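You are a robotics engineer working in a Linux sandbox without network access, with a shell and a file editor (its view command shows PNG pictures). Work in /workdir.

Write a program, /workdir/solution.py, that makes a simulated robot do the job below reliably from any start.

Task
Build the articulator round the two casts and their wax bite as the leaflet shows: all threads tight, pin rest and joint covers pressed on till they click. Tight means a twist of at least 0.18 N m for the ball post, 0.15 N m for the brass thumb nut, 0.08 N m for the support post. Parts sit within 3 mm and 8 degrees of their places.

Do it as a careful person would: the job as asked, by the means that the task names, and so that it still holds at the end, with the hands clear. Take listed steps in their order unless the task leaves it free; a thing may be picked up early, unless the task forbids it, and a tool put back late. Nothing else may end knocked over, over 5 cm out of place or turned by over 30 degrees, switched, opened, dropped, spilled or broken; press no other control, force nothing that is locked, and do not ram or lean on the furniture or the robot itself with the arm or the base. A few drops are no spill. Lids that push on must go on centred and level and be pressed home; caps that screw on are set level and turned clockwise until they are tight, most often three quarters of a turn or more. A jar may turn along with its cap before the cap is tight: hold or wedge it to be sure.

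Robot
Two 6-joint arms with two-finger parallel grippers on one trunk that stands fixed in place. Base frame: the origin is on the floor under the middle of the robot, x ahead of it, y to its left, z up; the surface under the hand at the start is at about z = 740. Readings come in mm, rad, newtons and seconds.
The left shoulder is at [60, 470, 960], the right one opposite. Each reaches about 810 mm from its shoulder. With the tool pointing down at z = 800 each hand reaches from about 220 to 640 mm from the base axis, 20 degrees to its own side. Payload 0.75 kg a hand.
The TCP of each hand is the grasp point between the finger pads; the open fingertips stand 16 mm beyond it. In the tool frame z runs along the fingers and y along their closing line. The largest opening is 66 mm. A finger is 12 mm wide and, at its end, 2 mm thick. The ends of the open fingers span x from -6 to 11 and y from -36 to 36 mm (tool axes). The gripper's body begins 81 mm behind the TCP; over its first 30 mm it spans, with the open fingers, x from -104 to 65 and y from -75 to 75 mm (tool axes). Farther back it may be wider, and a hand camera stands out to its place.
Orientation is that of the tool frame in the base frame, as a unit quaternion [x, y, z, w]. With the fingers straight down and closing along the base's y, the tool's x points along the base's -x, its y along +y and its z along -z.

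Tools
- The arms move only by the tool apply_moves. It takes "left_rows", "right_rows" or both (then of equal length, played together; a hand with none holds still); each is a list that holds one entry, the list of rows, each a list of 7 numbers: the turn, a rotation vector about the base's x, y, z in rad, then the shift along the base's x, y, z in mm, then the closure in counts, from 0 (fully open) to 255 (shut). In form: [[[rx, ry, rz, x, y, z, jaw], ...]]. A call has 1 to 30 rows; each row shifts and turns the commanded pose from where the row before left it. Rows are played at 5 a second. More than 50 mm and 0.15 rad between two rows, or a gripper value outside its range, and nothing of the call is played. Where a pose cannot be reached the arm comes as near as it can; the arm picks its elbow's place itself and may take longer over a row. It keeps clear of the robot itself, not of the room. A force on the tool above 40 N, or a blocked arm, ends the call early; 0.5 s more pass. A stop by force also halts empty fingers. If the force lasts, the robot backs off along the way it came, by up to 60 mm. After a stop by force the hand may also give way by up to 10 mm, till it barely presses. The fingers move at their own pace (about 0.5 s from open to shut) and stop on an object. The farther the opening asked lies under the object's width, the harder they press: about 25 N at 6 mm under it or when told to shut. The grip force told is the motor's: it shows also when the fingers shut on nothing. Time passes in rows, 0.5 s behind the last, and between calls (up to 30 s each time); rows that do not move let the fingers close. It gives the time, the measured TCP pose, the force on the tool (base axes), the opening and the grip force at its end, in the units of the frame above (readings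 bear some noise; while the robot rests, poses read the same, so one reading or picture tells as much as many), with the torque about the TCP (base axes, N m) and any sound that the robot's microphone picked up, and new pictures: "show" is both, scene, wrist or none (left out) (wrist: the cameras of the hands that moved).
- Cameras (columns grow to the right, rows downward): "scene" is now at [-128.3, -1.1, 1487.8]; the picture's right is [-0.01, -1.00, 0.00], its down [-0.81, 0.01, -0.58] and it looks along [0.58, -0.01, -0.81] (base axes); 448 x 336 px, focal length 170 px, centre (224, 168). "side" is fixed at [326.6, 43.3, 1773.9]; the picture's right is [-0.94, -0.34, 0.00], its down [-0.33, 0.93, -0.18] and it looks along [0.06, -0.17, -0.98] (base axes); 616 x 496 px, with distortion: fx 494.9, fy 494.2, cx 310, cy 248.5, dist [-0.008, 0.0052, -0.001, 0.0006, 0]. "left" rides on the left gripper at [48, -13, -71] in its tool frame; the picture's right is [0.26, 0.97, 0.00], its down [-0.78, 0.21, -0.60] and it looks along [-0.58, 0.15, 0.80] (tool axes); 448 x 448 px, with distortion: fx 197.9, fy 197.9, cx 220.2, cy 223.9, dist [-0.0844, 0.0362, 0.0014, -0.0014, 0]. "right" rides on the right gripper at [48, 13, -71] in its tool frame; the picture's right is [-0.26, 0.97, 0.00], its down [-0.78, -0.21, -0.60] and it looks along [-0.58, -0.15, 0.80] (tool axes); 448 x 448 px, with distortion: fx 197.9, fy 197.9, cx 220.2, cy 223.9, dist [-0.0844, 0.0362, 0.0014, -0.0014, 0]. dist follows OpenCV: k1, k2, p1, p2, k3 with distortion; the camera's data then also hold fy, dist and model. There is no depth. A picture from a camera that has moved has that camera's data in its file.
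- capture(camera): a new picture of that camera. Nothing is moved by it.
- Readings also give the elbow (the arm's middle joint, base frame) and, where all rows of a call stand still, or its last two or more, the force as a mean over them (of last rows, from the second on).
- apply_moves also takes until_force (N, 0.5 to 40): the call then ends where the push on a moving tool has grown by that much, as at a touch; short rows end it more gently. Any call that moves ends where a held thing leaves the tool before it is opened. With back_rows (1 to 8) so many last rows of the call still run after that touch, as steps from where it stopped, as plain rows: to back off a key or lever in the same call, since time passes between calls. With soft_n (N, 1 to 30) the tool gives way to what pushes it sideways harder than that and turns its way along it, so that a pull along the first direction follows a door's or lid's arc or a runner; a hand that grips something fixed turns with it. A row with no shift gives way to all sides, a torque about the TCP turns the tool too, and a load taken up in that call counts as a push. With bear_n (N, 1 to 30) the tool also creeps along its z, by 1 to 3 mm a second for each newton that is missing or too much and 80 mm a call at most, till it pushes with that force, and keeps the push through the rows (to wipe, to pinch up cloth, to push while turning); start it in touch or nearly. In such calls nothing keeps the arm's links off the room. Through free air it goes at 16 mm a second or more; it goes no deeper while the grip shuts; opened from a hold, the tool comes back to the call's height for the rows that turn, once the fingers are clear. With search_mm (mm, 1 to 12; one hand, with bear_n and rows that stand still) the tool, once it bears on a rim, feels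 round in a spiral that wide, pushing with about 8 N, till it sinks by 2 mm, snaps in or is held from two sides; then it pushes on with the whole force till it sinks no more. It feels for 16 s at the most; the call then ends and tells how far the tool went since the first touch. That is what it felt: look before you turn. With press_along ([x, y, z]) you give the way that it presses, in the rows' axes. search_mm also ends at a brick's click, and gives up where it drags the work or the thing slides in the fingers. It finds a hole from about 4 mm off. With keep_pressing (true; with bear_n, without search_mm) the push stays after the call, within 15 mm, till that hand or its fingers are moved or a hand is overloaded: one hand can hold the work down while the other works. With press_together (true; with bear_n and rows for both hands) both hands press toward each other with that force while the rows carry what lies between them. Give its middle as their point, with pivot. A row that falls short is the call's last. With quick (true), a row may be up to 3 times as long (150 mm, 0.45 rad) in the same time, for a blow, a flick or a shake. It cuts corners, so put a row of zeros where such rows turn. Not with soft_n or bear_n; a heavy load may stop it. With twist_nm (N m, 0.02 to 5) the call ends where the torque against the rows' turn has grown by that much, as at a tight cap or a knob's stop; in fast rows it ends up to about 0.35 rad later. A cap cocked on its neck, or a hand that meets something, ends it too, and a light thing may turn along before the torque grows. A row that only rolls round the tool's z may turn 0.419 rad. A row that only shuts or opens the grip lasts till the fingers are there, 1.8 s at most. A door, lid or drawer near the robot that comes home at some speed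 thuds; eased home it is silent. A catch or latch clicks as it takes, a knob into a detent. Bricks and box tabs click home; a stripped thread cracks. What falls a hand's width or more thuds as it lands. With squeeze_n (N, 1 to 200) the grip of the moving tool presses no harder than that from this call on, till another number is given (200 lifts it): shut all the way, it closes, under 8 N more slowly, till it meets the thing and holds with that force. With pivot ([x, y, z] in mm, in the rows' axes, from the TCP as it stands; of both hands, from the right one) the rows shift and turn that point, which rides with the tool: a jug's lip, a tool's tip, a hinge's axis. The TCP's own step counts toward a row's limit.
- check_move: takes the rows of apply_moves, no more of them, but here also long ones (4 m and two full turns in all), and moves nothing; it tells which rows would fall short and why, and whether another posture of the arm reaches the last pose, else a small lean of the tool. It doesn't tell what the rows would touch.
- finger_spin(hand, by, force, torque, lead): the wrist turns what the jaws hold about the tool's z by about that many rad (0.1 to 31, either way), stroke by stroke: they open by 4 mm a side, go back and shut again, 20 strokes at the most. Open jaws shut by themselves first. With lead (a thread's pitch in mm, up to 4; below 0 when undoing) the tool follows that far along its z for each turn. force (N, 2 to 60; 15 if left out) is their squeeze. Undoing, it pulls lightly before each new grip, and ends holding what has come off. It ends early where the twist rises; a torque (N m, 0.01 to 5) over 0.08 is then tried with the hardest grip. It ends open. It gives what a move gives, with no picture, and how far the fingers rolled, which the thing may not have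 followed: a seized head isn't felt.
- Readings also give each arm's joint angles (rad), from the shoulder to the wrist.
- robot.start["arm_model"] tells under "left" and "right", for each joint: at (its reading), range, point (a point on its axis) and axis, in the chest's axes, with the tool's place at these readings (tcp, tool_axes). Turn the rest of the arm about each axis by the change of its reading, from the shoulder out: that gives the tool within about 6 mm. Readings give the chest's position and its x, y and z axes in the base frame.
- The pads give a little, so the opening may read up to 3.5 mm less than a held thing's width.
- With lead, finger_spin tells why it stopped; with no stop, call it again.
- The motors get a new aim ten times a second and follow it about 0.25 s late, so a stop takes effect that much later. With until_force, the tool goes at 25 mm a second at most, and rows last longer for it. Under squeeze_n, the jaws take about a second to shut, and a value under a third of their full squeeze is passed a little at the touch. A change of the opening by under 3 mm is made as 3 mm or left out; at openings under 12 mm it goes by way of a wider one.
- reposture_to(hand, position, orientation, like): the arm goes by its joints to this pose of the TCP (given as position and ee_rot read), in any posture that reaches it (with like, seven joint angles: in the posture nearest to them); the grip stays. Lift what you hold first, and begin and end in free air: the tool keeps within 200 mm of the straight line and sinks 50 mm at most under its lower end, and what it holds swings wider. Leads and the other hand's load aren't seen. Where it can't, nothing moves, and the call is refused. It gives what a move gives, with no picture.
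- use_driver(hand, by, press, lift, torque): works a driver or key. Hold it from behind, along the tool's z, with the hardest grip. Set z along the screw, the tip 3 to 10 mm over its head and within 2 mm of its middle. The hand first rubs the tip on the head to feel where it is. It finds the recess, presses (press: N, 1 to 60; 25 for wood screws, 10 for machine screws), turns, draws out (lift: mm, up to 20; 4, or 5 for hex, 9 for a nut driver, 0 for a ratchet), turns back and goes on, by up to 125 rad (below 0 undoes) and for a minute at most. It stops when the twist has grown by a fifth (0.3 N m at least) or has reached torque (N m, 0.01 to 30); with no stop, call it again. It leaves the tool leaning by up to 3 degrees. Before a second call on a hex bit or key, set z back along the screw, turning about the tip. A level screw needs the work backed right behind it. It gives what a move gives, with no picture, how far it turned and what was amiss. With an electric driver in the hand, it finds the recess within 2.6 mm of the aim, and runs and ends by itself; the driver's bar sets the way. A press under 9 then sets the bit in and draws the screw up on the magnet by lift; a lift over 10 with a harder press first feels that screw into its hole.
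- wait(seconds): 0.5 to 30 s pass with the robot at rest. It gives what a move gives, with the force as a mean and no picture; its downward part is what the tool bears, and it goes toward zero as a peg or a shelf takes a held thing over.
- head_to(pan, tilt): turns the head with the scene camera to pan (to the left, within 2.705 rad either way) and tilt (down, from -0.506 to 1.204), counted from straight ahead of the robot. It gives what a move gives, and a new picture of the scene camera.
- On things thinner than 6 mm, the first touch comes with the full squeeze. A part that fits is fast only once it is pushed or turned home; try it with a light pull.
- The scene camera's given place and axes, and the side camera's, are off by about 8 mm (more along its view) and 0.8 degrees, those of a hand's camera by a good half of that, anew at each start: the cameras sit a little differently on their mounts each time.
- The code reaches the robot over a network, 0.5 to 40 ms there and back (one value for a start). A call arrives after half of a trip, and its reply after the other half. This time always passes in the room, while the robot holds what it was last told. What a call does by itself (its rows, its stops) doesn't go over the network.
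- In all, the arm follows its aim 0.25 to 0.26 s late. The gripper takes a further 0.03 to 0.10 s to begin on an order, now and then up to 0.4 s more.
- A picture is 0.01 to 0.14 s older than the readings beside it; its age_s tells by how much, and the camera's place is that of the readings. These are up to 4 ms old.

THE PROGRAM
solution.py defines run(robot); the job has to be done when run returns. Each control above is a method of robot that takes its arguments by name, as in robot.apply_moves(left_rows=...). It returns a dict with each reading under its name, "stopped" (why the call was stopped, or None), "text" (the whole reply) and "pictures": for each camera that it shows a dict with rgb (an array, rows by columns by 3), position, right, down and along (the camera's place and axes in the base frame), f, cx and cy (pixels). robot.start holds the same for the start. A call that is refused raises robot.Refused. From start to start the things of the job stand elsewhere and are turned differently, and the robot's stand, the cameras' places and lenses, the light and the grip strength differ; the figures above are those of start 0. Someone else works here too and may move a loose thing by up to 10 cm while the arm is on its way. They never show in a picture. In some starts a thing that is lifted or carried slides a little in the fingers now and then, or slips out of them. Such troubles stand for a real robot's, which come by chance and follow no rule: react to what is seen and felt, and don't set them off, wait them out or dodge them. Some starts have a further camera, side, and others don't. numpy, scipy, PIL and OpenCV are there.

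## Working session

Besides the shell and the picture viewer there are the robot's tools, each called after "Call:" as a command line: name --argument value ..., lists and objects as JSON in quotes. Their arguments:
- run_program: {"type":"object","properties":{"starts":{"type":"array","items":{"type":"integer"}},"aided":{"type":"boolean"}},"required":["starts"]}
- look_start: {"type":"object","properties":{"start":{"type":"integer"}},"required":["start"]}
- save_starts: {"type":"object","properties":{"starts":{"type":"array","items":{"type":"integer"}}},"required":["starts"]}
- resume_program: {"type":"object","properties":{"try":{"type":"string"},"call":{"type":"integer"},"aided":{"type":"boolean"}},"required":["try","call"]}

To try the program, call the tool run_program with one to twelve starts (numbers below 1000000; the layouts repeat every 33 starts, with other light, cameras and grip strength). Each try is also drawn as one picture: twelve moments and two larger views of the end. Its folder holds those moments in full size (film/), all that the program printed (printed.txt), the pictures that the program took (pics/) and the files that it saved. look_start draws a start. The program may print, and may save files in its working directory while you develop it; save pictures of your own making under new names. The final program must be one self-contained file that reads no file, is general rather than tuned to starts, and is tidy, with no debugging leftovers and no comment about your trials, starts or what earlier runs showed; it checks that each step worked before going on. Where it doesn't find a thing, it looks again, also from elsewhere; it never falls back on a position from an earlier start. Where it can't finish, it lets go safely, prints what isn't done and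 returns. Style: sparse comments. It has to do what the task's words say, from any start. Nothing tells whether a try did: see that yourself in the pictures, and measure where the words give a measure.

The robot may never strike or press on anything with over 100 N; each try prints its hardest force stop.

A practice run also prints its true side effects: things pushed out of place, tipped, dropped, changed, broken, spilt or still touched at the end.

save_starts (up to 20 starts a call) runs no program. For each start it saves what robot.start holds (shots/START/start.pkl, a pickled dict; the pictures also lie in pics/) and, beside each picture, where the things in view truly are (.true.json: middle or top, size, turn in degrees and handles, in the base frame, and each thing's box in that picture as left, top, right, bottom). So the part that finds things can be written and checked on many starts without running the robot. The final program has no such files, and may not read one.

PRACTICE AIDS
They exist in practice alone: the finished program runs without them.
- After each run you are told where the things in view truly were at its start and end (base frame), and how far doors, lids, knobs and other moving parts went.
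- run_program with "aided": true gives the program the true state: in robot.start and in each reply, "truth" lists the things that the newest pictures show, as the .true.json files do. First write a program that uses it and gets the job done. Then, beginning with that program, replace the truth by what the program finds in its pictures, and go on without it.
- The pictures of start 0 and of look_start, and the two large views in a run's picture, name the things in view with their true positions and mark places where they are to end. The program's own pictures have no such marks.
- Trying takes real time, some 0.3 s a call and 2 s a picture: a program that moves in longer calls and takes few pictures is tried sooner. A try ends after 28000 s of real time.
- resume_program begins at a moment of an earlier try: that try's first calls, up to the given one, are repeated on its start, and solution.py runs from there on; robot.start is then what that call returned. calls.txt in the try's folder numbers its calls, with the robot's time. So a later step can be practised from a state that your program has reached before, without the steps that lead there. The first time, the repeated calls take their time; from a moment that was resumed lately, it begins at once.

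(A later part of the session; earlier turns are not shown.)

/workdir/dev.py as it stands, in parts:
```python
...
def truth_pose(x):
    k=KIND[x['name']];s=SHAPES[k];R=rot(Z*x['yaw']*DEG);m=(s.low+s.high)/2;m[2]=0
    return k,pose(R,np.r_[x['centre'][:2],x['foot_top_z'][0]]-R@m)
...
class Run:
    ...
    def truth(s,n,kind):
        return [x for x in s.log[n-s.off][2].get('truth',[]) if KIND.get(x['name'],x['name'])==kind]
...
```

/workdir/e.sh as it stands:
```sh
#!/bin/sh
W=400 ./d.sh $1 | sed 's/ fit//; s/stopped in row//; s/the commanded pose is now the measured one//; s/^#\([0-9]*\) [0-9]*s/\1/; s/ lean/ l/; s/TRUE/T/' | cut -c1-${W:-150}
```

```bash
cd /workdir; cat src/f_belief.py src/i_rig.py
```

```text
# ---------------------------------------------------------------- what is where

TABLE = 740.0


def spread(lateral=0.0, height=0.0, tilt=0.0, spin=0.0):
    """Standard deviations of a pose, from mm and degrees."""
    return np.array([lateral, lateral, height, tilt * DEG, tilt * DEG, spin * DEG])


class Bench:
    pose = np.eye(4)

    @staticmethod
    def twist(size):
        return np.zeros((6, size))


class Body:
    """A part, placed in the frame of what carries it: the bench, a hand or the base."""

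    def __init__(self, kind, local):
        self.kind, self.shape, self.local, self.home = kind, SHAPES[kind], local, local
        self.parent, self.slot, self.fit, self.weight, self.lost = Bench, None, None, 0, False

    @property
    def pose(self):
        return self.parent.pose @ self.local

    def correct(self, step):
        self.local = moved(self.local, step)

    def twist(self, size):
        G = self.parent.twist(size)
        G[:, self.slot] += lever(self.pose[:3, 3]) @ both_axes(self.parent.pose[:3, :3])
        return G


class Belief:
    """One Kalman filter over the arms' errors and the poses of all parts."""

    def __init__(self, arms):
        self.arms, self.bodies, self.P, self.fixtures = arms, [], np.zeros((0, 0)), []
        for arm in arms:
            self.grow(arm, arm.prior())

    def grow(self, member, covariance):
        n = len(self.P)
        self.P = np.pad(self.P, (0, len(covariance)))
        member.slot = np.arange(n, len(self.P))
        self.P[n:, n:] = covariance

    def add(self, body, sigma):
        self.grow(body, np.diag(sigma ** 2))
        self.bodies.append(body)

    def remove(self, body):
        self.bodies.remove(body)
        self.P = np.delete(np.delete(self.P, body.slot, 0), body.slot, 1)
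        for other in self.bodies:
            other.slot = other.slot - 6 * (other.slot[0] > body.slot[0])

    def replace(self, body, newer):
        """The body takes over the pose and the certainty of a newer sighting of it."""
        body.slot, newer.slot = newer.slot, body.slot
        body.parent, body.local, body.fit, body.lost = newer.parent, newer.local, newer.fit, False
        self.remove(newer)

    def state(self):
        return [arm.error.copy() for arm in self.arms], [body.local for body in self.bodies], self.P.copy()

    def restore(self, state):
        for arm, error in zip(self.arms, state[0]):
            arm.error = error.copy()
        for body, local in zip(self.bodies, state[1]):
            body.local = local
        self.P = state[2].copy()

    def correct(self, step):
        for member in self.arms + self.bodies:
            member.correct(step[member.slot])

    def loosen(self, body, sigma):
        self.P[body.slot, body.slot] += sigma ** 2

    def reset(self, body, parent, local, sigma):
        body.parent, body.local = parent, local
        self.P[body.slot], self.P[:, body.slot] = 0, 0
        self.loosen(body, sigma)

    def relative(self, body, other, axes=None):
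        """How the body moves against the other with each entry, about its origin, in the other's axes."""
        G = body.twist(len(self.P)) - other.twist(len(self.P))
        return both_axes((other.pose if axes is None else axes)[:3, :3].T) @ lever(-body.pose[:3, 3]) @ G

    def hand_over(self, body, parent, sigma):
        F = np.eye(len(self.P))
        F[body.slot] = self.relative(body, parent)
        body.local, body.parent = inv(parent.pose) @ body.pose, parent
        self.P = F @ self.P @ F.T
        self.loosen(body, sigma)

    def fade(self, arm, before):
        """Lets an arm's local error go stale by the way it has come since joint angles `before`."""
        keep = np.exp(-np.linalg.norm((arm.q - before) * [1, 1, 1, 1, 1, 0.5]) / 0.6 - 0.01)
        local = arm.slot[arm.LOCAL]
        arm.error[arm.LOCAL] *= keep
        self.P[local] *= keep
        self.P[:, local] *= keep
        self.P[local, local] += (1 - keep ** 2) * LOCAL_SPREAD ** 2

    def update(self, H, miss, sigma):
        gain = self.P @ H.T @ np.linalg.inv(H @ self.P @ H.T + np.diag(np.square(sigma)))
        self.correct(gain @ miss)
        self.P -= gain @ H @ self.P
        self.P = (self.P + self.P.T) / 2

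    def expect(self, body, other, local, sigma):
        """Takes it as known that the body has about this pose in the other's frame."""
        self.update(self.relative(body, other), between(inv(other.pose) @ body.pose, local), sigma)


class View:
    """One wrist picture, to which the belief is fitted."""
    FLOOR = np.diag(spread(0.08, 0.15, 0.15, 0.1) ** 2)

    def __init__(self, belief, arm, picture):
        self.belief, self.arm, self.picture = belief, arm, picture

    @property
    def camera(self):
        return self.arm.pose @ self.arm.mount

    def scene(self, also=()):
        """Shapes and their poses in the camera's frame: the bodies, in which lost ones are void, then the hands."""
        eye = inv(self.camera)
        scene = [(VOID if body.lost and body not in also else body.shape, eye @ body.pose) for body in self.belief.bodies]
        for arm in self.belief.arms:
            T = eye @ arm.pose
            scene += [(FINGERS[sign], T @ shift(y=sign * arm.width / 2)) for sign in FINGERS]
            scene += [(PALM, T)] * (arm is not self.arm)
        return scene

    def edges(self, bodies):
        return Edges(self.picture, self.scene(bodies), [self.belief.bodies.index(body) for body in bodies])

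    def in_sight(self, body):
        corners = carry(inv(self.camera) @ body.pose, body.shape.corners[::7])
        return (self.picture.inside(self.picture.project(corners)) & (corners[:, 2] < 480)).mean() > 0.25

    def align(self, body):
        """Pulls the belief to the best whole-pixel match of one body, where it is too vague for the edge fit."""
        camera = self.camera
        origin = carry(inv(camera), body.pose[:3, 3])
        middle = carry(inv(camera) @ body.pose, (body.shape.low + body.shape.high) / 2)
        slope = (self.picture.project(middle + 0.01 * np.eye(3)) - self.picture.project(middle)).T / 0.01
        H = slope @ lever(origin - middle)[:3] @ self.belief.relative(body, self.arm, camera)
        S = H @ self.belief.P @ H.T + np.eye(2)
        if np.trace(S) < 7:
            return
        edges = self.edges([body])
        if len(edges.owner) < 12:
            return
        reach = int(min(3.5 * np.sqrt(np.trace(S)), 45))
        stride = 1 + (reach > 16)
        shifts = np.mgrid[-reach:reach + 1:stride, -reach:reach + 1:stride].reshape(2, -1).T
        away = ((shifts @ np.linalg.inv(S)) * shifts).sum(1)
        shifts, away = shifts[away < 16], away[away < 16]
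        score = edges.search(shifts) - 0.01 * away
        if score.max() > 0.4:
            self.belief.update(H, shifts[score.argmax()], np.full(2, 1 + body.shape.high[0] / middle[2] * 5))

    def settle(self, bodies, rounds):
        """Iterated update from the bodies' edges. Sets each body's `fit`: the share of its outline found."""
        belief, total = self.belief, np.zeros(len(self.belief.P))
        P, n = belief.P, 6 * len(bodies)
        for round_left in reversed(range(rounds)):
            camera = self.camera
            H = np.vstack([belief.relative(body, self.arm, camera) for body in bodies])
            S = H @ belief.P @ H.T
            if round_left == rounds - 1:
                vague = S
            edges = self.edges(bodies)
            member = np.array([belief.bodies.index(body) for body in bodies])[:, None] == edges.owner
            which = member.argmax(0)
            origins = carry(inv(camera), [body.pose[:3, 3] for body in bodies])

            def slopes(plane):
                g = plane / edges.point[:, 2:]
                return np.c_[g, np.cross(edges.point - origins[which], g)]

            J = slopes(np.c_[edges.normal, -(edges.normal * edges.point[:, :2]).sum(1) / edges.point[:, 2]]
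                       * self.picture.focal[0])
            blocks = np.array([vague[k:k + 6, k:k + 6] for k in range(0, n, 6)])
            sigma = np.sqrt(np.maximum(np.einsum('ni,nij,nj->n', J, blocks[which], J), 0))
            reach = np.clip(2.5 * sigma + 1.2, 1.6, 7)
            edges.measure(reach)
            J, miss = slopes(edges.plane), -(edges.plane * edges.point).sum(1) / edges.point[:, 2]
            trust = edges.found * edges.strength * np.where(edges.known, 1, 0.3) / 0.3 ** 2
            trust = trust / (1 + (member @ edges.found) / 80)[which]
            rest, done = miss, H @ total
            for scale in (reach / 2, reach / 4 + 0.2, reach / 8 + 0.35, 0.5):
                A, b = np.zeros((n, n)), np.zeros(n)
                weight = trust / (1 + (rest / scale) ** 2) ** 1.5
                for k, own in enumerate(member):
                    at = slice(6 * k, 6 * k + 6)
                    A[at, at], b[at] = self.information(J[own], miss[own], weight[own])
                inverse = np.linalg.inv(np.eye(n) + A @ S)
                pull = inverse @ (b + A @ done)
                rest = miss - (J * (S @ pull - done).reshape(-1, 6)[which]).sum(1)
            step = P @ H.T @ pull
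            belief.correct(step - total)
            total, vague = step, (S - S @ inverse @ A @ S) * 4 + vague * 0.15
        P = P - P @ H.T @ inverse @ A @ H @ P
        belief.P = (P + P.T) / 2
        good = edges.found & (np.abs(rest) < 1) & (edges.strength > 0.45)
        counts = np.where(edges.known, 1, 0.3)
        for body, own in zip(bodies, member):
            body.weight = counts[own].sum()
            body.fit = (good * counts)[own].sum() / body.weight if body.weight > 8 else None

    def information(self, J, miss, weight):
        """Normal equations of one body's edges, less what blur and model errors could explain."""
        total = weight.sum() + 0.25 ** -2
        swell = weight @ J
        A = J.T @ (J * weight[:, None]) - np.outer(swell, swell) / total
        b = J.T @ (weight * miss) - swell * (weight @ miss) / total
        soften = np.linalg.inv(np.eye(6) + A @ self.FLOOR)
        return soften @ A, soften @ b

    def spin(self, plate, span=1.0):
        """Sets the turn of a round plate from the way the straight edges on its top run."""
        length, reach, height, channel = BOSSES[plate.kind]
        turns = np.arange(-0.5, 0.5, 1 / 120) * PERIODS[plate.kind] * span
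        T = inv(self.camera) @ plate.pose
        patch = np.mgrid[-length:length + 0.1:1, -reach:reach + 0.1:0.5, height:height + 1][..., 0].transpose(1, 2, 0)
        scores = 0
        for side in np.arange(0, np.pi, PERIODS[plate.kind]):
            pixels = self.picture.project(np.array([carry(T @ turn(Z, angle + side), patch) for angle in turns]))
            profiles = self.picture.sample(pixels, self.picture.soft[..., channel]).mean(1)
            scores = scores + (np.diff(profiles, 1 + (channel == 0)) ** 2).sum(1)
        top = np.maximum(scores - 0.85 * scores.max(), 0) * (np.abs(turns - turns[scores.argmax()]) < 0.15)
        H = self.belief.relative(plate, plate.parent, plate.pose)[5:]
        self.belief.P += np.outer(H[0], H[0]) * (span / 2) ** 2 * (span == 1)
        self.belief.update(H, [top @ turns / top.sum()], [(T[2, 3] / 100) ** 2 * DEG])

    def group(self, body):
        """The body and what is mounted on it, as far as they are in sight."""
        return [other for other in self.belief.bodies if body in (other, other.parent) and self.in_sight(other)]

    @staticmethod
    def joint_fit(bodies):
        seen = [body for body in bodies if body.fit is not None]
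        return np.average([body.fit for body in seen], weights=[body.weight for body in seen]) if seen else None

    def match(self, bodies, rounds):
        for body in sorted(bodies, key=lambda body: PLAINNESS.index(body.kind)):
            self.align(body)
        self.settle(bodies, rounds)

    def track(self, rounds=3):
        """Fits the belief to the picture, leaving out bodies that aren't where they are believed to be."""
        for body in self.belief.bodies:
            body.fit = None
        bodies, start = list(filter(self.in_sight, self.belief.bodies)), self.belief.state()
        while bodies:
            self.match(bodies, rounds)
            for body in bodies:
                fit = self.joint_fit(self.group(body))
                if fit is not None and not isinstance(body.parent, Body):
                    body.lost = fit < 0.45
            strays = [body for body in bodies if body.fit is not None and body.fit < 0.45]
            if not strays:
                break
            self.belief.restore(start)
            bodies = [body for body in bodies if body not in strays]

    def recover(self, body):
        """Looks for a lost body in the near surroundings, in case it was only nudged or has slid in the grip."""
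        start, group = self.belief.state(), self.group(body)
        for size in (1.5, 4, 8) if group else ():
            body.lost = False
            self.belief.loosen(body, size * (spread(1, 0, 0, 1.2) if body.parent is Bench else spread(0.8, 1, 2, 1)))
            self.match(group, 6)
            body.lost = (self.joint_fit(group) or 0) < 0.6
            if not body.lost:
                return
            self.belief.restore(start)


PLAINNESS = ('green', 'red', 'rest', 'upper', 'lower', 'wax', 'base', 'bar', 'arm', 'plaster', 'nut', 'ball',
             'cover', 'pin', 'pillar', 'support')
VOID = Shape(hole(0.01, 0))
PERIODS = {'green': np.pi, 'red': np.pi / 2, 'bar': np.pi}
BOSSES = {'green': (10, 9, 13, 0), 'red': (4.5, 10, 11, 1)}


# ---------------------------------------------------------------- moving and looking

PARKED = {'left': pose(downward(-0.3), [330, 330, 1000]), 'right': pose(downward(), [360, -480, 980])}


def jaw_for(opening):
    return int(np.clip(round(255 * (1 - opening / OPEN)), 0, 255))


def way_length(A, B):
    step = between(A, B)
    return max(np.linalg.norm(step[:3]), 260 * np.linalg.norm(step[3:]))


def eased(length, pace, last):
    """Shares of a way for rows that speed up to `pace` mm and slow down to `last` mm."""
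    done, step, shares = 0, pace / 4, []
    while done < length - 1e-6:
        step = min(pace, 2 * step, max((length - done) / 2, last))
        done = min(done + step, length)
        shares.append(done / length)
    return shares or [1]


class Rig:
    """The robot's calls, with the belief kept up to date."""

    def __init__(self, robot):
        self.robot, self.reply, self.active, self.clicked = robot, robot.start, None, False
        self.arms = {side: Arm(side, robot.start) for side in SHOULDER}
        self.belief = Belief(list(self.arms.values()))
        self.bench = np.zeros(BENCH_GRID.shape[:2], bool)

    def call(self, name, **arguments):
        self.reply = getattr(self.robot, name)(**arguments)
        self.clicked |= any(sound in self.reply.get('heard', '') for sound in ('snap', 'click'))
        for arm in self.arms.values():
            before = arm.q
            arm.read(self.reply)
            self.belief.fade(arm, before)
        return self.reply

    def sync(self, arm):
        """Makes the commanded pose known again, where a stop of either arm may have shifted it."""
        if arm.command is None or arm is not self.active:
            T = chain(arm.side, (arm.lead(arm.q, 0) + arm.lead(arm.q, 1)) / 2)[0]
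            self.call('reposture_to', hand=arm.side, position=T[:3, 3].tolist(),
                      orientation=Rotation.from_matrix(T[:3, :3]).as_quat().tolist())
            arm.command, self.active = T, arm

    def play(self, arm, rows, picture=False, **options):
        """Plays the rows and tells whether all of them ran."""
        for first in range(0, len(rows), 30):
            show = {'show': 'wrist'} if picture and first + 30 >= len(rows) else {}
            self.call('apply_moves', **{arm.side + '_rows': [rows[first:first + 30]]}, **show, **options)
            if self.reply['stopped']:
                arm.command = None
                self.call('wait', seconds=1)
            if arm.held is not None and arm.width < 5:
                self.let_slip(arm)
            if arm.command is None:
                return False
        return True

    def let_slip(self, arm):
        """Notes that the held part is gone from the hand and lies somewhere below."""
        body, arm.held = arm.held, None
        self.belief.reset(body, Bench, pose(rot(Z * yaw_of(body.pose)), [*body.pose[:2, 3], TABLE]), spread(5, 0.1, 0.1, 5))
        body.lost = True
        raise Trouble(f'the {body.kind} slipped out')

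    def still(self, arm, count):
        return [[0, 0, 0, 0, 0, 0, arm.jaw]] * count

    def straight(self, arm, A, B, pace, last):
        path = [arm.joints_at(moved(A, between(A, B) * share)) for share in eased(way_length(A, B), pace, last)]
        if any(q is None for q in path):
            raise Trouble('out of reach')
        return path

    def follow(self, arm, path, look=False, free=True):
        """Runs through joint readings. In free air, what it misses by at the end teaches it the joints' lag."""
        self.sync(arm)
        if not self.play(arm, arm.rows_for(path, arm.jaw) + self.still(arm, 2), look):
            raise Trouble('a move was stopped')
        if free:
            arm.learn_lag(path[-1])
        return self.look(arm) if look else None

    def go(self, arm, T, pace=15, last=0.5, look=False, free=True):
        return self.follow(arm, self.straight(arm, arm.pose, T, pace, last), look, free)

    def push(self, arm, q, force, rows=5, look=False):
        """Aims the joints so far past q that the tool presses straight down there with about this force."""
        self.sync(arm)
        aim = arm.lead(q + arm.give(q, force), arm.give(q, 1) < 0 if force else arm.heading)
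        start, end = arm.command, chain(arm.side, aim)[0]
        steps = [row for share in np.linspace(0, 1, rows + 1)[1:]
                 for row in arm.rows_to(moved(start, between(start, end) * share), arm.jaw)]
        self.play(arm, steps + self.still(arm, 3), look)

    def look(self, arm):
        if arm.side not in self.reply['pictures']:
            self.reply['pictures'].update(self.robot.capture(camera=arm.side)['pictures'])
        view = View(self.belief, arm, Picture(self.reply['pictures'].pop(arm.side)))
        view.track()
        for body in self.belief.bodies:
            if body.lost and body.fit is not None:
                view.recover(body)
        return view

    def search(self, view):
        finder = Finder(view)
        finder.find_missing()
        self.bench |= finder.bare_bench()

    @staticmethod
    def raised(arm, T, height):
        """The pose at that height, drawn toward the shoulder as far as the reach demands."""
        T = shift(z=max(height - T[2, 3], 0)) @ T
        inward = unit((SHOULDER[arm.side] - T[:3, 3]) * (1, 1, 0))
        while (q := arm.joints_at(T)) is None or q[2] < 0.5:
            T = pose(p=3 * inward) @ T
        return T

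    def travel(self, arm, T, look=True, pace=36):
        """Goes up, across and down to a pose, no higher than the parts on the way demand."""
        points = Planner(self.belief, arm.held).points
        start = arm.pose
        for height in max(start[2, 3], T[2, 3]) + np.arange(0, 201, 20):
            A, B = self.raised(arm, start, height), self.raised(arm, T, height)
            a, b = arm.joints_at(A), arm.joints_at(B)
            length = max(way_length(A, B), 330 * np.abs(b - a).max())
            across = [a + (b - a) * share for share in eased(length, pace, 3)]
            if all(self.room(arm, arm.pose_at(q), points) > np.clip(5 + way / 5, 0, 22) for q in across
                   if (way := np.linalg.norm(q - a) / np.linalg.norm(b - a + 1e-9) * length) < length - 1):
                break
        path = (self.straight(arm, start, A, 30, 8) if way_length(start, A) > 2 else []) + across
        path += self.straight(arm, B, T, 25, 1.5) if way_length(B, T) > 0.5 else [b]
        return self.follow(arm, path, look)

    @staticmethod
    def room(arm, T, points):
        points = points[np.linalg.norm(points - T[:3, 3], axis=1) < 270]
        room = min(hand_clearance(T, OPEN * (1 - arm.jaw / 255) if arm.held is None else arm.width, points),
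                   T[2, 3] - TABLE - 20)
        if arm.held is not None:
            shape, where = arm.held.shape, T @ arm.held.local
            local = carry(inv(where), points)
            room = min(room, np.maximum(shape.low - local, local - shape.high).max(1).min(initial=99),
                       where[2, 3] - TABLE)
        return room

    def set_jaws(self, arm, opening, look=False, **options):
        arm.jaw = jaw_for(opening)
        self.play(arm, self.still(arm, 4), look, **options)
```

```bash
cd /workdir; cat src/j_handling.py src/h_planner.py dev.py d.sh
```

```text
# ---------------------------------------------------------------- picking up and putting down

SURVEY = [('right', 360, -480, 0, 0), ('right', 520, -450, 0, 0), ('right', 570, -400, 0, 25), ('right', 490, -190, 0, 20),
          ('right', 400, -150, 0, 0), ('left', 390, 110, 0, 0), ('left', 500, 150, 0, 15)]
MORE_VIEWS = [('right', x, y, yaw, 10) for yaw in (-50, 50) for x, y in ((330, -400), (500, -540), (530, -330), (420, -160))]
MORE_VIEWS += [('left', x, y, -45, 20) for x, y in ((330, 0), (480, 40), (500, 260), (350, 260))]
WAX_SQUEEZE = 4


class Handling(Rig):
    def note(self, *a):
        pass

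    def give_way(self, arm):
        """Parks the other arm before this one sets to work."""
        for other in self.arms.values():
            if other is not arm and other.held is None and way_length(other.pose, PARKED[other.side]) > 40:
                other.jaw = 0
                self.travel(other, PARKED[other.side], look=False)

    def complete(self):
        kinds = [body.kind for body in self.belief.bodies if not body.lost]
        return all(kinds.count(kind) == count for kind, (count, *_) in SIGNS.items())

    def look_from(self, side, x, y, yaw, lean):
        arm = self.arms[side]
        self.give_way(arm)
        arm.jaw = 0
        self.search(self.travel(arm, pose(downward(yaw * DEG, lean * DEG), (x, y, TABLE + 210))))

    def survey(self):
        for side in ('right', 'left'):
            arm = self.arms[side]
            arm.mount = fit_mount(arm.mount, [(Picture(self.reply['pictures'][side]), arm.width)])
        self.search(self.look(self.arms['right']))
        for view in SURVEY:
            self.look_from(*view)
        for view in MORE_VIEWS:
            if not self.complete():
                self.look_from(*view)
        self.bench = cv2.morphologyEx(np.uint8(self.bench), cv2.MORPH_CLOSE, np.ones((13, 13)), borderValue=0) > 0
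        if not self.complete():
            raise Trouble('some parts were not found')
        self.belief.fixtures = [HOLDERS[body.kind].cloud + (*body.pose[:2, 3], TABLE)
                                for body in self.belief.bodies if body.kind in HOLDERS]

    def seek(self, body, most=None):
        """Looks round until a lost part is found again, beginning near its last place. Tells whether it was."""
        near = sorted(SURVEY + MORE_VIEWS, key=lambda view: np.linalg.norm(body.pose[:2, 3] - view[1:3]))
        for view in near[:most]:
            if body.lost:
                self.look_from(*view)
        return not body.lost

    def locate(self, body):
        if not self.seek(body):
            raise Trouble(f'the {body.kind} was not found again')

    def pick(self, body, choose, lift=30):
        """Takes hold of a part by the plan that `choose` makes for it as it then stands."""
        for _ in range(5):
            self.locate(body)
            plan, planned = choose(), body.pose
            if plan is None:
                return None
            arm = plan.arm
            self.give_way(arm)
            arm.jaw = jaw_for(min(plan.handle.width + 16, OPEN))
            view = self.travel(arm, self.raised(arm, shift(z=40) @ planned @ plan.grip, 0))
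            self.search(view)
            if body.kind in BOSSES and not body.lost:
                view.spin(body)
            self.note('hover', arm, body)
            if body.lost or way_length(planned, body.pose) > 40 or np.linalg.norm(between(planned, body.pose)[:3]) > 8:
                continue
            if self.grasp(plan, body):
                if lift:
                    self.belief.loosen(body, spread(0.1, 0.1, 0.3, 0.3))
                    view = self.go(arm, shift(z=lift) @ arm.pose, pace=8, last=2, look=True)
                    if body.kind in BOSSES:
                        view.spin(body, 0.3)
                    self.note('lifted', arm, body)
                return plan
        raise Trouble(f'the {body.kind} could not be gripped')

    def grasp(self, plan, body):
        arm = plan.arm
        self.go(arm, shift(z=min(body.shape.height - plan.handle.tips + 5, 20)) @ body.pose @ plan.grip, look=True)
        for tolerance in (0.7, 0.9, 1.2, 1.6, 2.2):
            if body.lost:
                break
            self.go(arm, body.pose @ plan.grip, pace=6, look=True)
            miss = between(arm.pose, body.pose @ plan.grip)
            self.note('aim', arm, body, miss)
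            if not body.lost and np.linalg.norm(miss[:3] * (1, 1, 0.6)) < tolerance * (1 if body.kind in SCREWED else 1.6):
                self.set_jaws(arm, 0, look=True, squeeze_n=WAX_SQUEEZE if body.kind == 'wax' else 200)
                self.belief.loosen(body, spread(0.7, 0.05, 0.15, 1.5))
                self.look(arm)
                self.note('shut', arm, body)
                if abs(arm.width + 1.5 - plan.handle.width) < 4.5:
                    body.home = body.pose if body.parent is Bench else body.home
                    self.belief.hand_over(body, arm, spread(0.05, 0.05, 0.1, 0.1))
                    arm.held = body
                    return True
                self.set_jaws(arm, min(plan.handle.width + 16, OPEN))
                break
        self.go(arm, shift(z=40) @ arm.pose, last=4, look=True)
        return False

    def tool_for(self, body, goal, height=0.0):
        return shift(z=height) @ goal @ inv(body.local)

    def release(self, arm, onto, rise=45):
        """Opens the hand, rises and looks at what it has left there."""
        body, arm.held = arm.held, None
        self.belief.hand_over(body, onto, spread(0.6, 1.0, 1.0, 1.5))
        if onto is Bench and body.pose[2, 3] < TABLE + 4:
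            level = pose(rot(Z * yaw_of(body.pose)), [*body.pose[:2, 3], TABLE])
            self.belief.expect(body, Bench, level, spread(9, 0.1, 0.1, 9))
        self.set_jaws(arm, min(arm.width + 12, OPEN))
        return self.go(arm, self.raised(arm, shift(z=rise) @ arm.pose, 0), last=4, look=True)

    def put_down(self, arm, goal):
        body = arm.held
        socket = goal[2, 3] > TABLE + 3
        self.travel(arm, self.tool_for(body, goal, 50 if socket else 14))
        self.go(arm, self.tool_for(body, goal, 44 if socket else 4), pace=5, last=1)
        self.go(arm, self.tool_for(body, goal, -3), pace=2, last=2, free=False)
        self.note('down', arm, body)
        self.release(arm, Bench)
        self.note('left', arm, body)

    def tow(self, arm, way):
        """Slides the held part over the bench through these poses."""
        body, path = arm.held, []
        for A, B in zip(way, way[1:]):
            path += self.straight(arm, self.tool_for(body, A), self.tool_for(body, B), 7, 7)
        self.belief.loosen(body, spread(1, 0.5, 0.5, 1.5))
        self.follow(arm, path, look=True, free=False)
        self.note('tow', arm, body)
        self.release(arm, Bench)

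    def staging(self, body, seat, keep_clear=np.zeros((0, 2)), also=()):
        """A plan that takes a part to a free spot, from which the right arm can bring it to its seat."""
        planner, later, right = Planner(self.belief, body), Planner(self.belief, body, also=also), self.arms['right']
        picks = {arm: planner.picks(arm, body.pose) for arm in self.arms.values()}
        found = []
        for cost, spot in planner.free_spots(self.bench, keep_clear):
            if len(found) >= 8:
                break
            if np.linalg.norm((spot[:3, 3] - SHOULDER['right'])[:2]) > (560 if body.kind in SCREWED else 640):
                continue
            plans = [plan for arm in picks if (plan := planner.plan(arm, picks[arm], spot))]
            onward = plans and later.plan(right, later.picks(right, spot, body.kind in SCREWED), seat)
            if onward:
                plan = min(plans, key=itemgetter(0))
                found.append(plan._replace(cost=cost + plan.cost + 2 * onward.cost, way=[spot @ plan.spin]))
        return min(found, key=itemgetter(0), default=None)

    def stage(self, body, *arguments):
        """Takes a part to a free spot. Tells whether it could."""
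        plan = self.pick(body, lambda: self.staging(body, *arguments))
        if plan:
            self.put_down(plan.arm, plan.way[-1])
        return bool(plan)


# ---------------------------------------------------------------- choosing grips and free spots

Handle = namedtuple('Handle', 'y tips width turns')
HANDLES = {
    'rest': Handle(0, 4, 34, 1), 'pillar': Handle(0, 48, 20, 1),
    'bar': Handle(0, 3, 24, 1), 'ball': Handle(0, 4.5, 25.5, 1), 'green': Handle(0, 2.5, 56, 12),
    'plaster': Handle(6, 5, 58, 2), 'lower': Handle(6, 3.5, 58, 2), 'wax': Handle(10, 2.5, 58, 2),
    'upper': Handle(6, 13, 58, 2), 'red': Handle(0, 2.5, 56, 12), 'arm': Handle(28, 2.5, 27, 2),
    'support': Handle(0, 7, 18, 1), 'nut': Handle(0, 5.5, 29.5, 1), 'pin': Handle(0, 114, 16, 1),
    'cover': Handle(0, 4.5, 25.5, 1),
}
ARM_BOSS = Handle(NOSE_Y, 12, 19.6, 24)
ROUND = ('rest', 'pillar', 'ball', 'support', 'nut', 'pin', 'cover')
SCREWED = ('ball', 'support', 'nut')
LEANS = np.array([0, 10, -10, 18, -20, 26, 33, 40, 46]) * DEG
HAND_CORNERS = np.vstack([PALM.corners, carry(shift(y=33), FINGERS[1].corners), carry(shift(y=-33), FINGERS[-1].corners)])


def spins(kind):
    """The turns that leave a part alike."""
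    count = 24 if kind in ROUND else 2 if kind in ('bar', 'green', 'red') else 1
    return [turn(Z, 2 * np.pi * k / count) for k in range(count)]


def hand_clearance(T, opening, points):
    local = carry(inv(T), points)
    local = local[(np.abs(local - (-20, 0, -110)) < (115, 105, 160)).all(1)]
    folded = np.c_[local[:, 0], np.abs(local[:, 1]) - opening / 2, local[:, 2]]
    return min(FINGERS[1].distance(folded[local[:, 2] > -100]), PALM.distance(local[local[:, 2] < -30]), 30)


def behind_bench(T):
    """How far the hand reaches into the space where the leaflet leans, behind the parts."""
    corners = carry(T, HAND_CORNERS)
    return (corners[:, 0] - 0.42 * (corners[:, 2] - TABLE)).max() - max(655, T[0, 3] + 22)


Plan = namedtuple('Plan', 'cost arm handle grip spin way', defaults=[None] * 5)


class Planner:
    """Works on the parts as they stand now, for the moving of one of them."""

    def __init__(self, belief, body, handle=None, also=(), skip=()):
        self.body, self.handle = body, handle or body and HANDLES[body.kind]
        clouds = [carry(other.pose, other.shape.cloud) for other in belief.bodies
                  if other not in (body, *skip) and not isinstance(other.parent, Arm)]
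        self.points = np.vstack([*clouds, *belief.fixtures, *also, np.zeros((1, 3))])

    def cost(self, arm, T, lift):
        """What speaks against this tool pose and the way straight up from it."""
        cost = 0
        for pose_ in (T, shift(z=lift) @ T):
            q = arm.joints_at(pose_)
            if q is None or (q < JOINT_MIN).any() or (q > JOINT_MAX).any():
                return np.inf
            cost += 0.1 * q[5] ** 2 + 0.15 * q[3] ** 2 + 4 * max(0.95 - q[2], 0) + 2 * max(0.6 - q[4], 0)
        if behind_bench(T) > 0 or carry(T, PALM.corners)[:, 2].min() < TABLE + 8:
            return np.inf
        near = self.points[np.linalg.norm(self.points - T[:3, 3], axis=1) < 260]
        above = near[near[:, 2] > carry(T, (3, 0, 16))[2] + 1.5]
        opening = min(self.handle.width + 16, OPEN)
        room = min(hand_clearance(shift(z=h) @ T, opening, above) for h in np.arange(0, lift + 30, 15))
        return np.inf if room < 1.5 else cost + 12 / room

    def best_spin(self, arm, T, grip, lift):
        return min(((self.cost(arm, T @ spin @ grip, lift), spin) for spin in spins(self.body.kind)), key=itemgetter(0))

    def grips(self, upright):
        """Tool poses in the part's frame, with what speaks against each."""
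        kind, handle = self.body.kind, self.handle
        for lean, k in product(LEANS[:1 if upright else None], range(handle.turns)):
            R = downward(2 * np.pi * k / handle.turns + np.pi / 2 * (kind != 'bar'), lean)
            pad = np.array([3.4, 0, 11])
            height = handle.tips + 5 * np.cos(lean) + 5.5 * abs(np.sin(lean))
            grip = pose(R, [0, handle.y, height] - R @ pad)
            if PALM.distance(carry(inv(grip), self.body.shape.corners)) > 5:
                yield grip, 4 * abs(lean) + 3 * (k and handle.turns == 2)

    def picks(self, arm, start, upright=False):
        """The grips that can be taken on the part at this pose, each with its cost and the spin that suits it."""
        found = []
        for grip, cost in self.grips(upright):
            extra, spin = self.best_spin(arm, start, grip, 40)
            if extra < np.inf:
                found.append((cost + extra, grip, spin))
        return found

    def plan(self, arm, picks, goal, lift=40):
        """The best way to bring the part to the goal with one of these picks, or None."""
        best = Plan(np.inf)
        for cost, grip, spin in picks:
            if cost < best.cost:
                extra, goal_spin = self.best_spin(arm, goal, grip, lift)
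                if cost + extra < best.cost:
                    best = Plan(cost + extra, arm, self.handle, spin @ grip, goal_spin @ inv(spin))
        return best if best.arm else None

    def free_spots(self, bench, keep_clear):
        """Poses on bare bench that leave room round the part, with a cost for being cramped or far."""
        body, tree = self.body, cKDTree(np.vstack([self.points[:, :2], keep_clear]))
        outline = body.shape.cloud[::5] * (1, 1, 0)
        spots = []
        for yaw in yaw_of(body.pose) + np.array([0] if body.kind in ROUND else [0, -25, 25, -50, 50]) * DEG:
            offsets = carry(turn(Z, yaw), outline)[:, :2]
            for place in BENCH_GRID[::2, ::2][bench[::2, ::2]]:
                cells = np.rint((place + offsets - BENCH[0]) / 10).astype(int).clip(0, np.array(bench.shape) - 1)
                if bench[cells[:, 0], cells[:, 1]].all():
                    room = tree.query(place + offsets)[0].min()
                    if room > 14:
                        way = np.linalg.norm(place - body.pose[:2, 3]) + 60 * abs(yaw - yaw_of(body.pose))
                        spots.append((60 / min(room, 45) + way / 150, pose(rot(Z * yaw), [*place, TABLE])))
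        return sorted(spots, key=lambda spot: spot[0])
import glob,pickle,json,time,sys,os
from vu import crop,sheet
for _f in sorted(glob.glob('/workdir/src/[a-z]_*.py')): exec(compile(open(_f).read(),_f,'exec'))
np.set_printoptions(precision=2,suppress=True,linewidth=200)
KIND={'articulator base':'base','pillar':'pillar','cross bar':'bar','green mounting plate':'green','plaster block':'plaster','lower cast':'lower','wax bite':'wax','upper cast':'upper','red mounting plate':'red','upper arm':'arm','guide pin':'pin','ball post':'ball','pin rest':'rest'}
def truth_pose(x):
    k=KIND[x['name']];s=SHAPES[k];R=rot(Z*x['yaw']*DEG);m=(s.low+s.high)/2;m[2]=0
    return k,pose(R,np.r_[x['centre'][:2],x['foot_top_z'][0]]-R@m)
def truths(s):
    t={}
    for c in ('side','scene','left','right'):
        f=f'/workdir/shots/{s%33}/pics/000_{c}.true.json'
        if os.path.exists(f):
            for x in json.load(open(f))['things']:
                if x['name'] in KIND: t[(x['name'],tuple(x['centre']))]=x
    return [truth_pose(x) for x in t.values()]
def replies(d):
    log=pickle.load(open(d+'/log.pkl','rb'));nums=sorted({int(os.path.basename(f)[:3]) for f in glob.glob(d+'/pics/*.png')})
    k=0
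    for n,kw,o in log:
        if o['pictures']:
            for h,p in o['pictures'].items(): p['rgb']=cv2.imread(f'{d}/pics/{nums[k]:03d}_{h}.png')[:,:,::-1]
            k+=1
    return log
def overlay(pic,E,s=2,box=(0,0,448,448),g=.8):
    a=crop(pic.rgb.astype(np.uint8),*box,s,g,0)
    for i in range(len(E.owner)):
        p=(E.pixel[i]-box[:2]+.5)*s;ok=E.found[i] and abs(E.offset[i])<1
        col=((0,255,0) if E.known[i] else (255,255,0)) if ok else ((0,0,255) if E.found[i] else (255,0,255))
        cv2.circle(a,tuple((p*16).astype(int)),16 if s>=2 else 8,col,-1,cv2.LINE_AA,4)
    return a[::-1,::-1].copy()
def show(view,**kw):
    E=view.edges([b for b in view.belief.bodies]);E.measure(2.);return overlay(view.picture,E,**kw)
S7=[0,4,5,7,9,11,14,16,20,23,27,30]

exec(open('/workdir/devtail.py').read().split('class Logged')[0].split('def truth_pose')[0])
_t=open('/workdir/devtail.py').read();exec(_t[_t.index('def freeze'):_t.index('def checkpoint')])
def load_all(f):
    out=[]
    with open(f,'rb') as h:
        while h.peek(1): out.append(pickle.load(h))
    return out[0] if isinstance(out[0],list) else out
class Run:
    def __init__(s,run):
        s.d=d=sorted(glob.glob(f'/workdir/runs/{run}*'))[0] if not os.path.isdir(f'/workdir/runs/{run}') else f'/workdir/runs/{run}'
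        s.L=load_all(d+'/looks.pkl');s.log=pickle.load(open(d+'/log.pkl','rb'))
        fs=sorted(glob.glob(d+'/pics/*.png'));s.first=min(l[0] for l in s.L);n0=s.L[-1][0]
        pics=[(i,h) for i,(n,kw,o) in enumerate(s.log) if i for h in sorted(o['pictures'])]
        s.file=dict(zip(pics,fs[-len(pics):]));s.off=s.L[-1][0]-max(i for i,h in pics)
        if s.L[0][0]==0: s.off=0;s.file[0,'right']=d+'/pics/000_right.png'
    def view(s,n,track=False):
        n_,side,st,pd=[l for l in s.L if l[0]==n][-1]
        class R: start=s.log[0][2]
        R.start={**R.start};j=Job(R);st=dict(st);st['P']=st['P'].astype(float);thaw(j,st)
        rgb=cv2.imread(s.file[n-s.off,side])[:,:,::-1]
        pic=Picture(dict(rgb=rgb,f=pd['focal'][0],fy=pd['focal'][1],cx=pd['centre'][0],cy=pd['centre'][1],dist=pd['dist']))
        v=View(j.belief,j.arms[side],pic);v.job=j
        if track:v.track()
        return v
    def truth(s,n,kind):
        return [x for x in s.log[n-s.off][2].get('truth',[]) if KIND.get(x['name'],x['name'])==kind]
np.set_printoptions(precision=2,suppress=True,linewidth=200)
def commands(r,side='right'):
    T=None;out={}
    for i,(n,kw,o) in enumerate(r.log):
        if n=='reposture_to' and kw['hand']==side: T=pose(Rotation.from_quat(kw['orientation']).as_matrix(),kw['position'])
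        elif n=='apply_moves' and side+'_rows' in kw and T is not None:
            for row in kw[side+'_rows'][0]: T=moved(T,np.r_[row[3:6],row[:3]])
        if o.get('stopped') or n=='finger_spin': T=None
        for l in r.L:
            if l[0]==i+r.off and l[2]: T=l[2]['arms'][side=='right']['command']
        if T is not None and 'time' in o: out[i+r.off]=(joints_for(side,T),Arm(side,o).q,o)
    return out
#!/bin/sh
# d.sh RUN_start [grep]
sed -e 's/  */ /g; s/\[ /[/g; s/ \]/]/g; s/\. / /g; s/\.\]/]/g' runs/$1*/dev.txt | grep -v '^ *File\|^ *\^' | cut -c1-${W:-230}
```

```bash
cd /workdir; cat > t14.py <<'E'
from dev import *
import sys
r=Run(sys.argv[1]);a,b=int(sys.argv[2]),int(sys.argv[3]);last=None
for n in range(a,b):
    nm,kw,o=r.log[n-r.off]
    t=r.truth(n,'base')
    if t:
        k,P=truth_pose(t[0]);cur=(round(P[0,3],1),round(P[1,3],1),t[0]['yaw'],t[0]['tilt'])
        if cur!=last: print(n,nm,{k:v for k,v in kw.items() if 'rows' not in k and k!='show'},cur,np.round(o['right_ft_force']),o['right_ft_torque'][2],round(o['right_joint angles'][6],2),o['right_gripper_width'])
        last=cur
E
for s in 7 1; do python t14.py 024_start$s 120 262|tail -22; echo; done; W=150 ./e.sh 024_start7 | awk '$1>=196 && $1<=256'
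```

```text
120 apply_moves {} (np.float64(369.7), np.float64(-118.3), -127.0, 0) [7. 0. 2.] -0.01 -0.07 66.0
218 apply_moves {} (np.float64(428.9), np.float64(-190.0), -62.0, 0) [-4. -2. -2.] -0.19 -2.68 47.8
219 apply_moves {} (np.float64(427.9), np.float64(-190.0), -62.0, 0) [ -9. -10.  -1.] -0.02 -2.68 47.6
231 apply_moves {} (np.float64(426.9), np.float64(-190.0), -61.0, 0) [ 5.  4. -2.] 0.03 -2.7 47.3

120 apply_moves {} (np.float64(385.7), np.float64(-89.3), -128.0, 0) [7. 0. 1.] 0.03 -0.01 65.8
157 apply_moves {} (np.float64(385.7), np.float64(-89.3), -127.0, 0) [ 7. -1.  1.] 0.01 -0.01 65.8
158 apply_moves {} (np.float64(385.7), np.float64(-90.3), -127.0, 0) [ 7. -1.  2.] -0.04 -0.01 65.8
159 apply_moves {} (np.float64(385.7), np.float64(-91.3), -127.0, 0) [6. 0. 1.] -0.01 -0.01 65.8
160 apply_moves {} (np.float64(385.7), np.float64(-92.2), -126.0, 0) [7. 0. 1.] 0.04 -0.01 65.8
162 apply_moves {} (np.float64(385.7), np.float64(-90.3), -127.0, 0) [ 7. -0.  1.] 0.02 -0.01 65.8
227 apply_moves {'twist_nm': 0.08} (np.float64(386.7), np.float64(-90.3), -127.0, 0) [11. 11.  3.] 0.03 2.64 24.4
229 apply_moves {} (np.float64(437.9), np.float64(-166.0), -62.0, 0) [-7. -5. -3.] 0.01 -2.69 47.4

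196 aim ball 0.83 W[290 -241 740] y-103.1 t0.1 T[292 -240 740] y-113 t0 r w41.1 l1 F[-0 -2 3] [1.4 1.7 2.1 0 -0 -0]
197 aim ball 0.77 W[290 -241 740] y-103.4 t0.1 T[292 -240 740] y-113 t0 r w41.1 l0 F[3 3 -4] [-1.1 -0.7 -0.7 -0 0 -0]
198 aim ball 0.78 W[290 -241 740] y-103.7 t0.1 T[292 -240 740] y-113 t0 r w41.1 l0 F[1 2 3] [-0.9 -0.6 -0.6 -0 0 -0]
199 shut ball 0.83 W[290.8 -241.5 740] y-104.4 t0.1 T[293 -240 740] y-113 t0 r w24.7 l0 F[0 2 4]
200 lifted ball 0.87 W[290.8 -241 785.5] y-105.1 t0.2 T[293 -240 785] y-113 t0 r w24.7 l0 F[-2 -0 -5]
202 over ball 0.64 B[-54.8 64.4 111.1] y-0.5 t0.4 T[-55.1 62.7 110] y-7 t1 r w24.7 l1 F[-0 0 2] 0.76 14.06 16.0
203 over ball 0.63 B[-55.1 65.7 111] y-0.5 t0.3 T[-55.6 64.9 109] y-7 t0 r w24.7 l0 F[11 9 -0] 0.71 14.0 16.0
204 over ball 0.6 B[-54.8 64.5 112.9] y-0.1 t0.0 T[-55.7 63.5 111] y-6 t1 r w24.7 l0 F[-1 -0 -4] 0.67 15.87 16.0
205 in ball 0.6 B[-54.4 64.8 103.9] y-0.1 t0.0 T[-55 64.2 103] y-6 t0 r w24.7 l0 F[-1 -1 2] 0.88 6.86 7.5
206 in ball 0.6 B[-54.8 65.3 101.9] y-0.1 t0.1 T[-55.7 63.5 101] y-6 t0 r w24.7 l0 F[-6 -6 1] 0.53 4.85 4.0
207 in ball 0.6 B[-55.2 65.3 101.7] y-0.0 t0.2 T[-55.7 63.5 101] y-6 t0 r w24.7 l0 F[-8 -7 6] 0.3 4.72 -0.5
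208 stroke ball 0.6 B[-55.2 65.1 101.3] y-0.0 t0.1 T[-55.7 63.5 100] y-153 t0 r w24.7 l0 F[5 4 1] 2.59 0.03
214 regrip ball 0.89 B[-55.4 65.2 100.7] y0.1 t0.3 T[-55 64.2 100] y-152 t0 r w24.7 l0 F[8 7 0]
215 stroke ball 0.89 B[-55.4 65.2 100.7] y0.1 t0.3 T[-55 64.2 100] y53 t0 r w24.7 l1 F[-2 -2 4] 0.05 -0.0
216 stroke ball 0.89 B[-55.4 65.2 100.7] y0.1 t0.3 T[-55 64.2 99] y-95 t0 r w24.7 l0 F[3 4 -0] 2.64 0.05
220 regrip ball 0.55 B[-55.4 65.2 100.3] y0.0 t0.4 T[-55.1 64.6 99] y-94 t0 r w24.4 l0 F[0 -0 2]
221 stroke ball 0.55 B[-55.4 65.2 100.3] y0.0 t0.4 T[-55.1 64.6 99] y111 t0 r w24.2 l1 F[-3 -3 7] 0.07 -0.06
222 stroke ball 0.55 B[-55.4 65.2 100.3] y0.0 t0.4 T[-55.1 64.6 98] y-37 t0 r w24.2 l1 F[10 9 -0] 2.66 -0.04
227 regrip ball 0.56 B[-55.4 65.2 99.6] y-0.0 t0.4 T[-55.1 64.6 98] y-36 t0 r w24.7 l0 F[8 6 0]
228 stroke ball 0.56 B[-55.4 65.2 99.6] y-0.0 t0.4 T[-55.1 64.6 97] y169 t0 r w24.4 l0 F[-11 -9 6] 0.04 0.02
229 stroke ball 0.56 B[-55.4 65.2 99.6] y-0.0 t0.4 T[-55.1 64.6 97] y23 t0 r w24.2 l0 F[9 9 2] 2.64 -0.01
233 regrip ball 0.53 B[-55.4 65.2 98.7] y0.0 t0.5 T[-54.9 63.8 97] y23 t0 r w24.7 l0 F[5 5 -0]
235 stroke ball 0.53 B[-55.4 65.2 98.7] y0.0 t0.5 T[-54.9 63.8 97] y0 t0 r w24.4 l0 F[-5 -3 1] -2.22 -0.16
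240 regrip ball 0.78 B[-55.3 65.2 98.1] y0.0 t0.5 T[-54.9 63.8 97] y0 t0 r w24.2 l0 F[-2 -1 1]
250 tighten r w24.2 l0 F[-1 -1 0] [0 6.8 3.4 7.6 11.2 14.1 17.6 17.2 20.2 23 29.1]
253 SEATED ball 0.61 B[-55 65.4 98.2] y-0.1 t2.2 T[-54.9 63.8 97] y-12 t0 r w36.4 l1 F[-3 -2 -5] 0.45 1.21
```

```bash
cd /workdir; cat > t15.py <<'E'
from dev import *
import sys
r=Run(sys.argv[1]);a,b=int(sys.argv[2]),int(sys.argv[3]);last=None
for n in range(a,b):
    nm,kw,o=r.log[n-r.off]
    if 'time' not in o: print(n,nm);continue
    rows=kw.get('right_rows',[[]])[0]
    print(n,nm[:7],len(rows),np.round(np.sum(rows,0)[:6],2) if rows else '',round(o['time'],1),np.round(o['right_position'],1),np.round(o['right_ft_force']),np.round(o['right_joint angles'],2),o['right_gripper_width'],o.get('heard',''),o['stopped'] or '')
E
python t15.py 024_start7 212 224; python t15.py 024_start1 226 231; ls runs/024_start7* | head -20
```

```text
212 apply_m 6 [ 0.   -0.01 -0.    0.41  1.95  0.38] 534.4 [ 449.8 -108.2  861.5] [-2. -2.  1.] [ 0.73  0.7   0.    1.18  0.05  1.23 -2.69] 47.6  
213 apply_m 6 [ 0.01 -0.02  0.   -1.66 -1.38 16.39] 536.3 [ 448.9 -109.6  861.4] [10.  8. -1.] [ 0.73  0.7   0.    1.18  0.05  1.23 -2.68] 47.6  
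214 apply_m 4 [0 0 0 0 0 0] 537.9 [ 448.  -110.2  861.2] [8. 7. 0.] [ 0.73  0.69  0.    1.19  0.05  1.22 -2.68] 24.7  
215 apply_m 23 [ -0.01   0.18  -2.73   6.23   0.11 -24.17] 546.6 [ 453.9 -107.1  859.9] [-2. -2.  4.] [0.73 0.72 0.   1.15 0.04 1.25 0.05] 24.7  
216 apply_m 22 [ 0.05  0.16 -2.6  -3.81 -5.55 15.01] 552.4 [ 450.4 -112.5  859.8] [ 3.  4. -0.] [0.72 0.7  0.   1.18 0.05 1.24 2.64] 24.7  
217 apply_m 4 [0 0 0 0 0 0] 553.9 [ 448.5 -114.1  856.5] [ 6.  5. -1.] [0.72 0.7  0.   1.19 0.05 1.24 2.64] 47.6  
218 apply_m 16 [-0.08 -0.38  5.33  0.    0.    0.  ] 557.6 [ 445.4 -116.5  852.7] [-4. -2. -2.] [ 0.72  0.7   0.    1.2   0.05  1.24 -2.68] 47.8  
219 apply_m 9 [-0.01  0.01 -0.02  1.97  7.99 -8.07] 560.8 [ 452.5 -108.   861.4] [ -9. -10.  -1.] [ 0.72  0.72  0.    1.15  0.06  1.25 -2.68] 47.6  
220 apply_m 4 [0 0 0 0 0 0] 563.0 [ 452.9 -108.3  861.4] [ 0. -0.  2.] [ 0.72  0.72  0.    1.15  0.06  1.25 -2.68] 24.4  
221 apply_m 23 [-0.02  0.16 -2.73  6.97 -1.05 -7.09] 570.9 [ 458.4 -105.4  860.5] [-3. -3.  7.] [0.73 0.73 0.   1.12 0.04 1.26 0.07] 24.2  
222 apply_m 22 [ 0.05  0.14 -2.59 -4.42 -5.11 16.27] 578.7 [ 454.5 -110.5  859.8] [10.  9. -0.] [0.72 0.72 0.   1.14 0.04 1.27 2.66] 24.2  
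223 apply_m 4 [0 0 0 0 0 0] 580.2 [ 453.7 -111.4  857.9] [8. 8. 1.] [0.72 0.72 0.   1.14 0.04 1.26 2.66] 47.3  
226 apply_m 23 [-0.14 -0.03 -2.73  9.7   1.12 -8.7 ] 585.0 [476.5 -88.2 857.4] [-12. -10.   6.] [0.74 0.92 0.   0.78 0.02 1.48 0.04] 24.4  
227 apply_m 22 [-0.02 -0.01 -2.6  -3.7  -5.94 21.9 ] 590.0 [471.4 -95.9 856.7] [11. 11.  3.] [0.73 0.88 0.   0.85 0.02 1.46 2.64] 24.4  
228 apply_m 4 [0 0 0 0 0 0] 592.3 [471.5 -96.2 856.9] [-4. -4. -1.] [0.73 0.88 0.   0.84 0.02 1.46 2.64] 47.4  
229 apply_m 16 [ 0.1  -0.04  5.34  0.    0.    0.  ] 596.0 [471.1 -98.5 855.7] [-7. -5. -3.] [ 0.73  0.88  0.    0.85  0.02  1.46 -2.69] 47.4  
230 apply_m 8 [ 0.02 -0.01 -0.01 -5.07  5.86  9.87] 599.0 [468.1 -93.2 860.1] [ 8.  8. -2.] [ 0.74  0.87  0.    0.86  0.02  1.46 -2.68] 47.4  
calls.txt
ck_152.1_440.8.pkl
ck_323.8_363.0.pkl
ck_423.4_383.8.pkl
ck_481.0_420.8.pkl
ck_54.4_329.0.pkl
ck_645.1_457.8.pkl
dev.txt
film
film.png
log.pkl
looks.pkl
pics
printed.txt
solution.py
```

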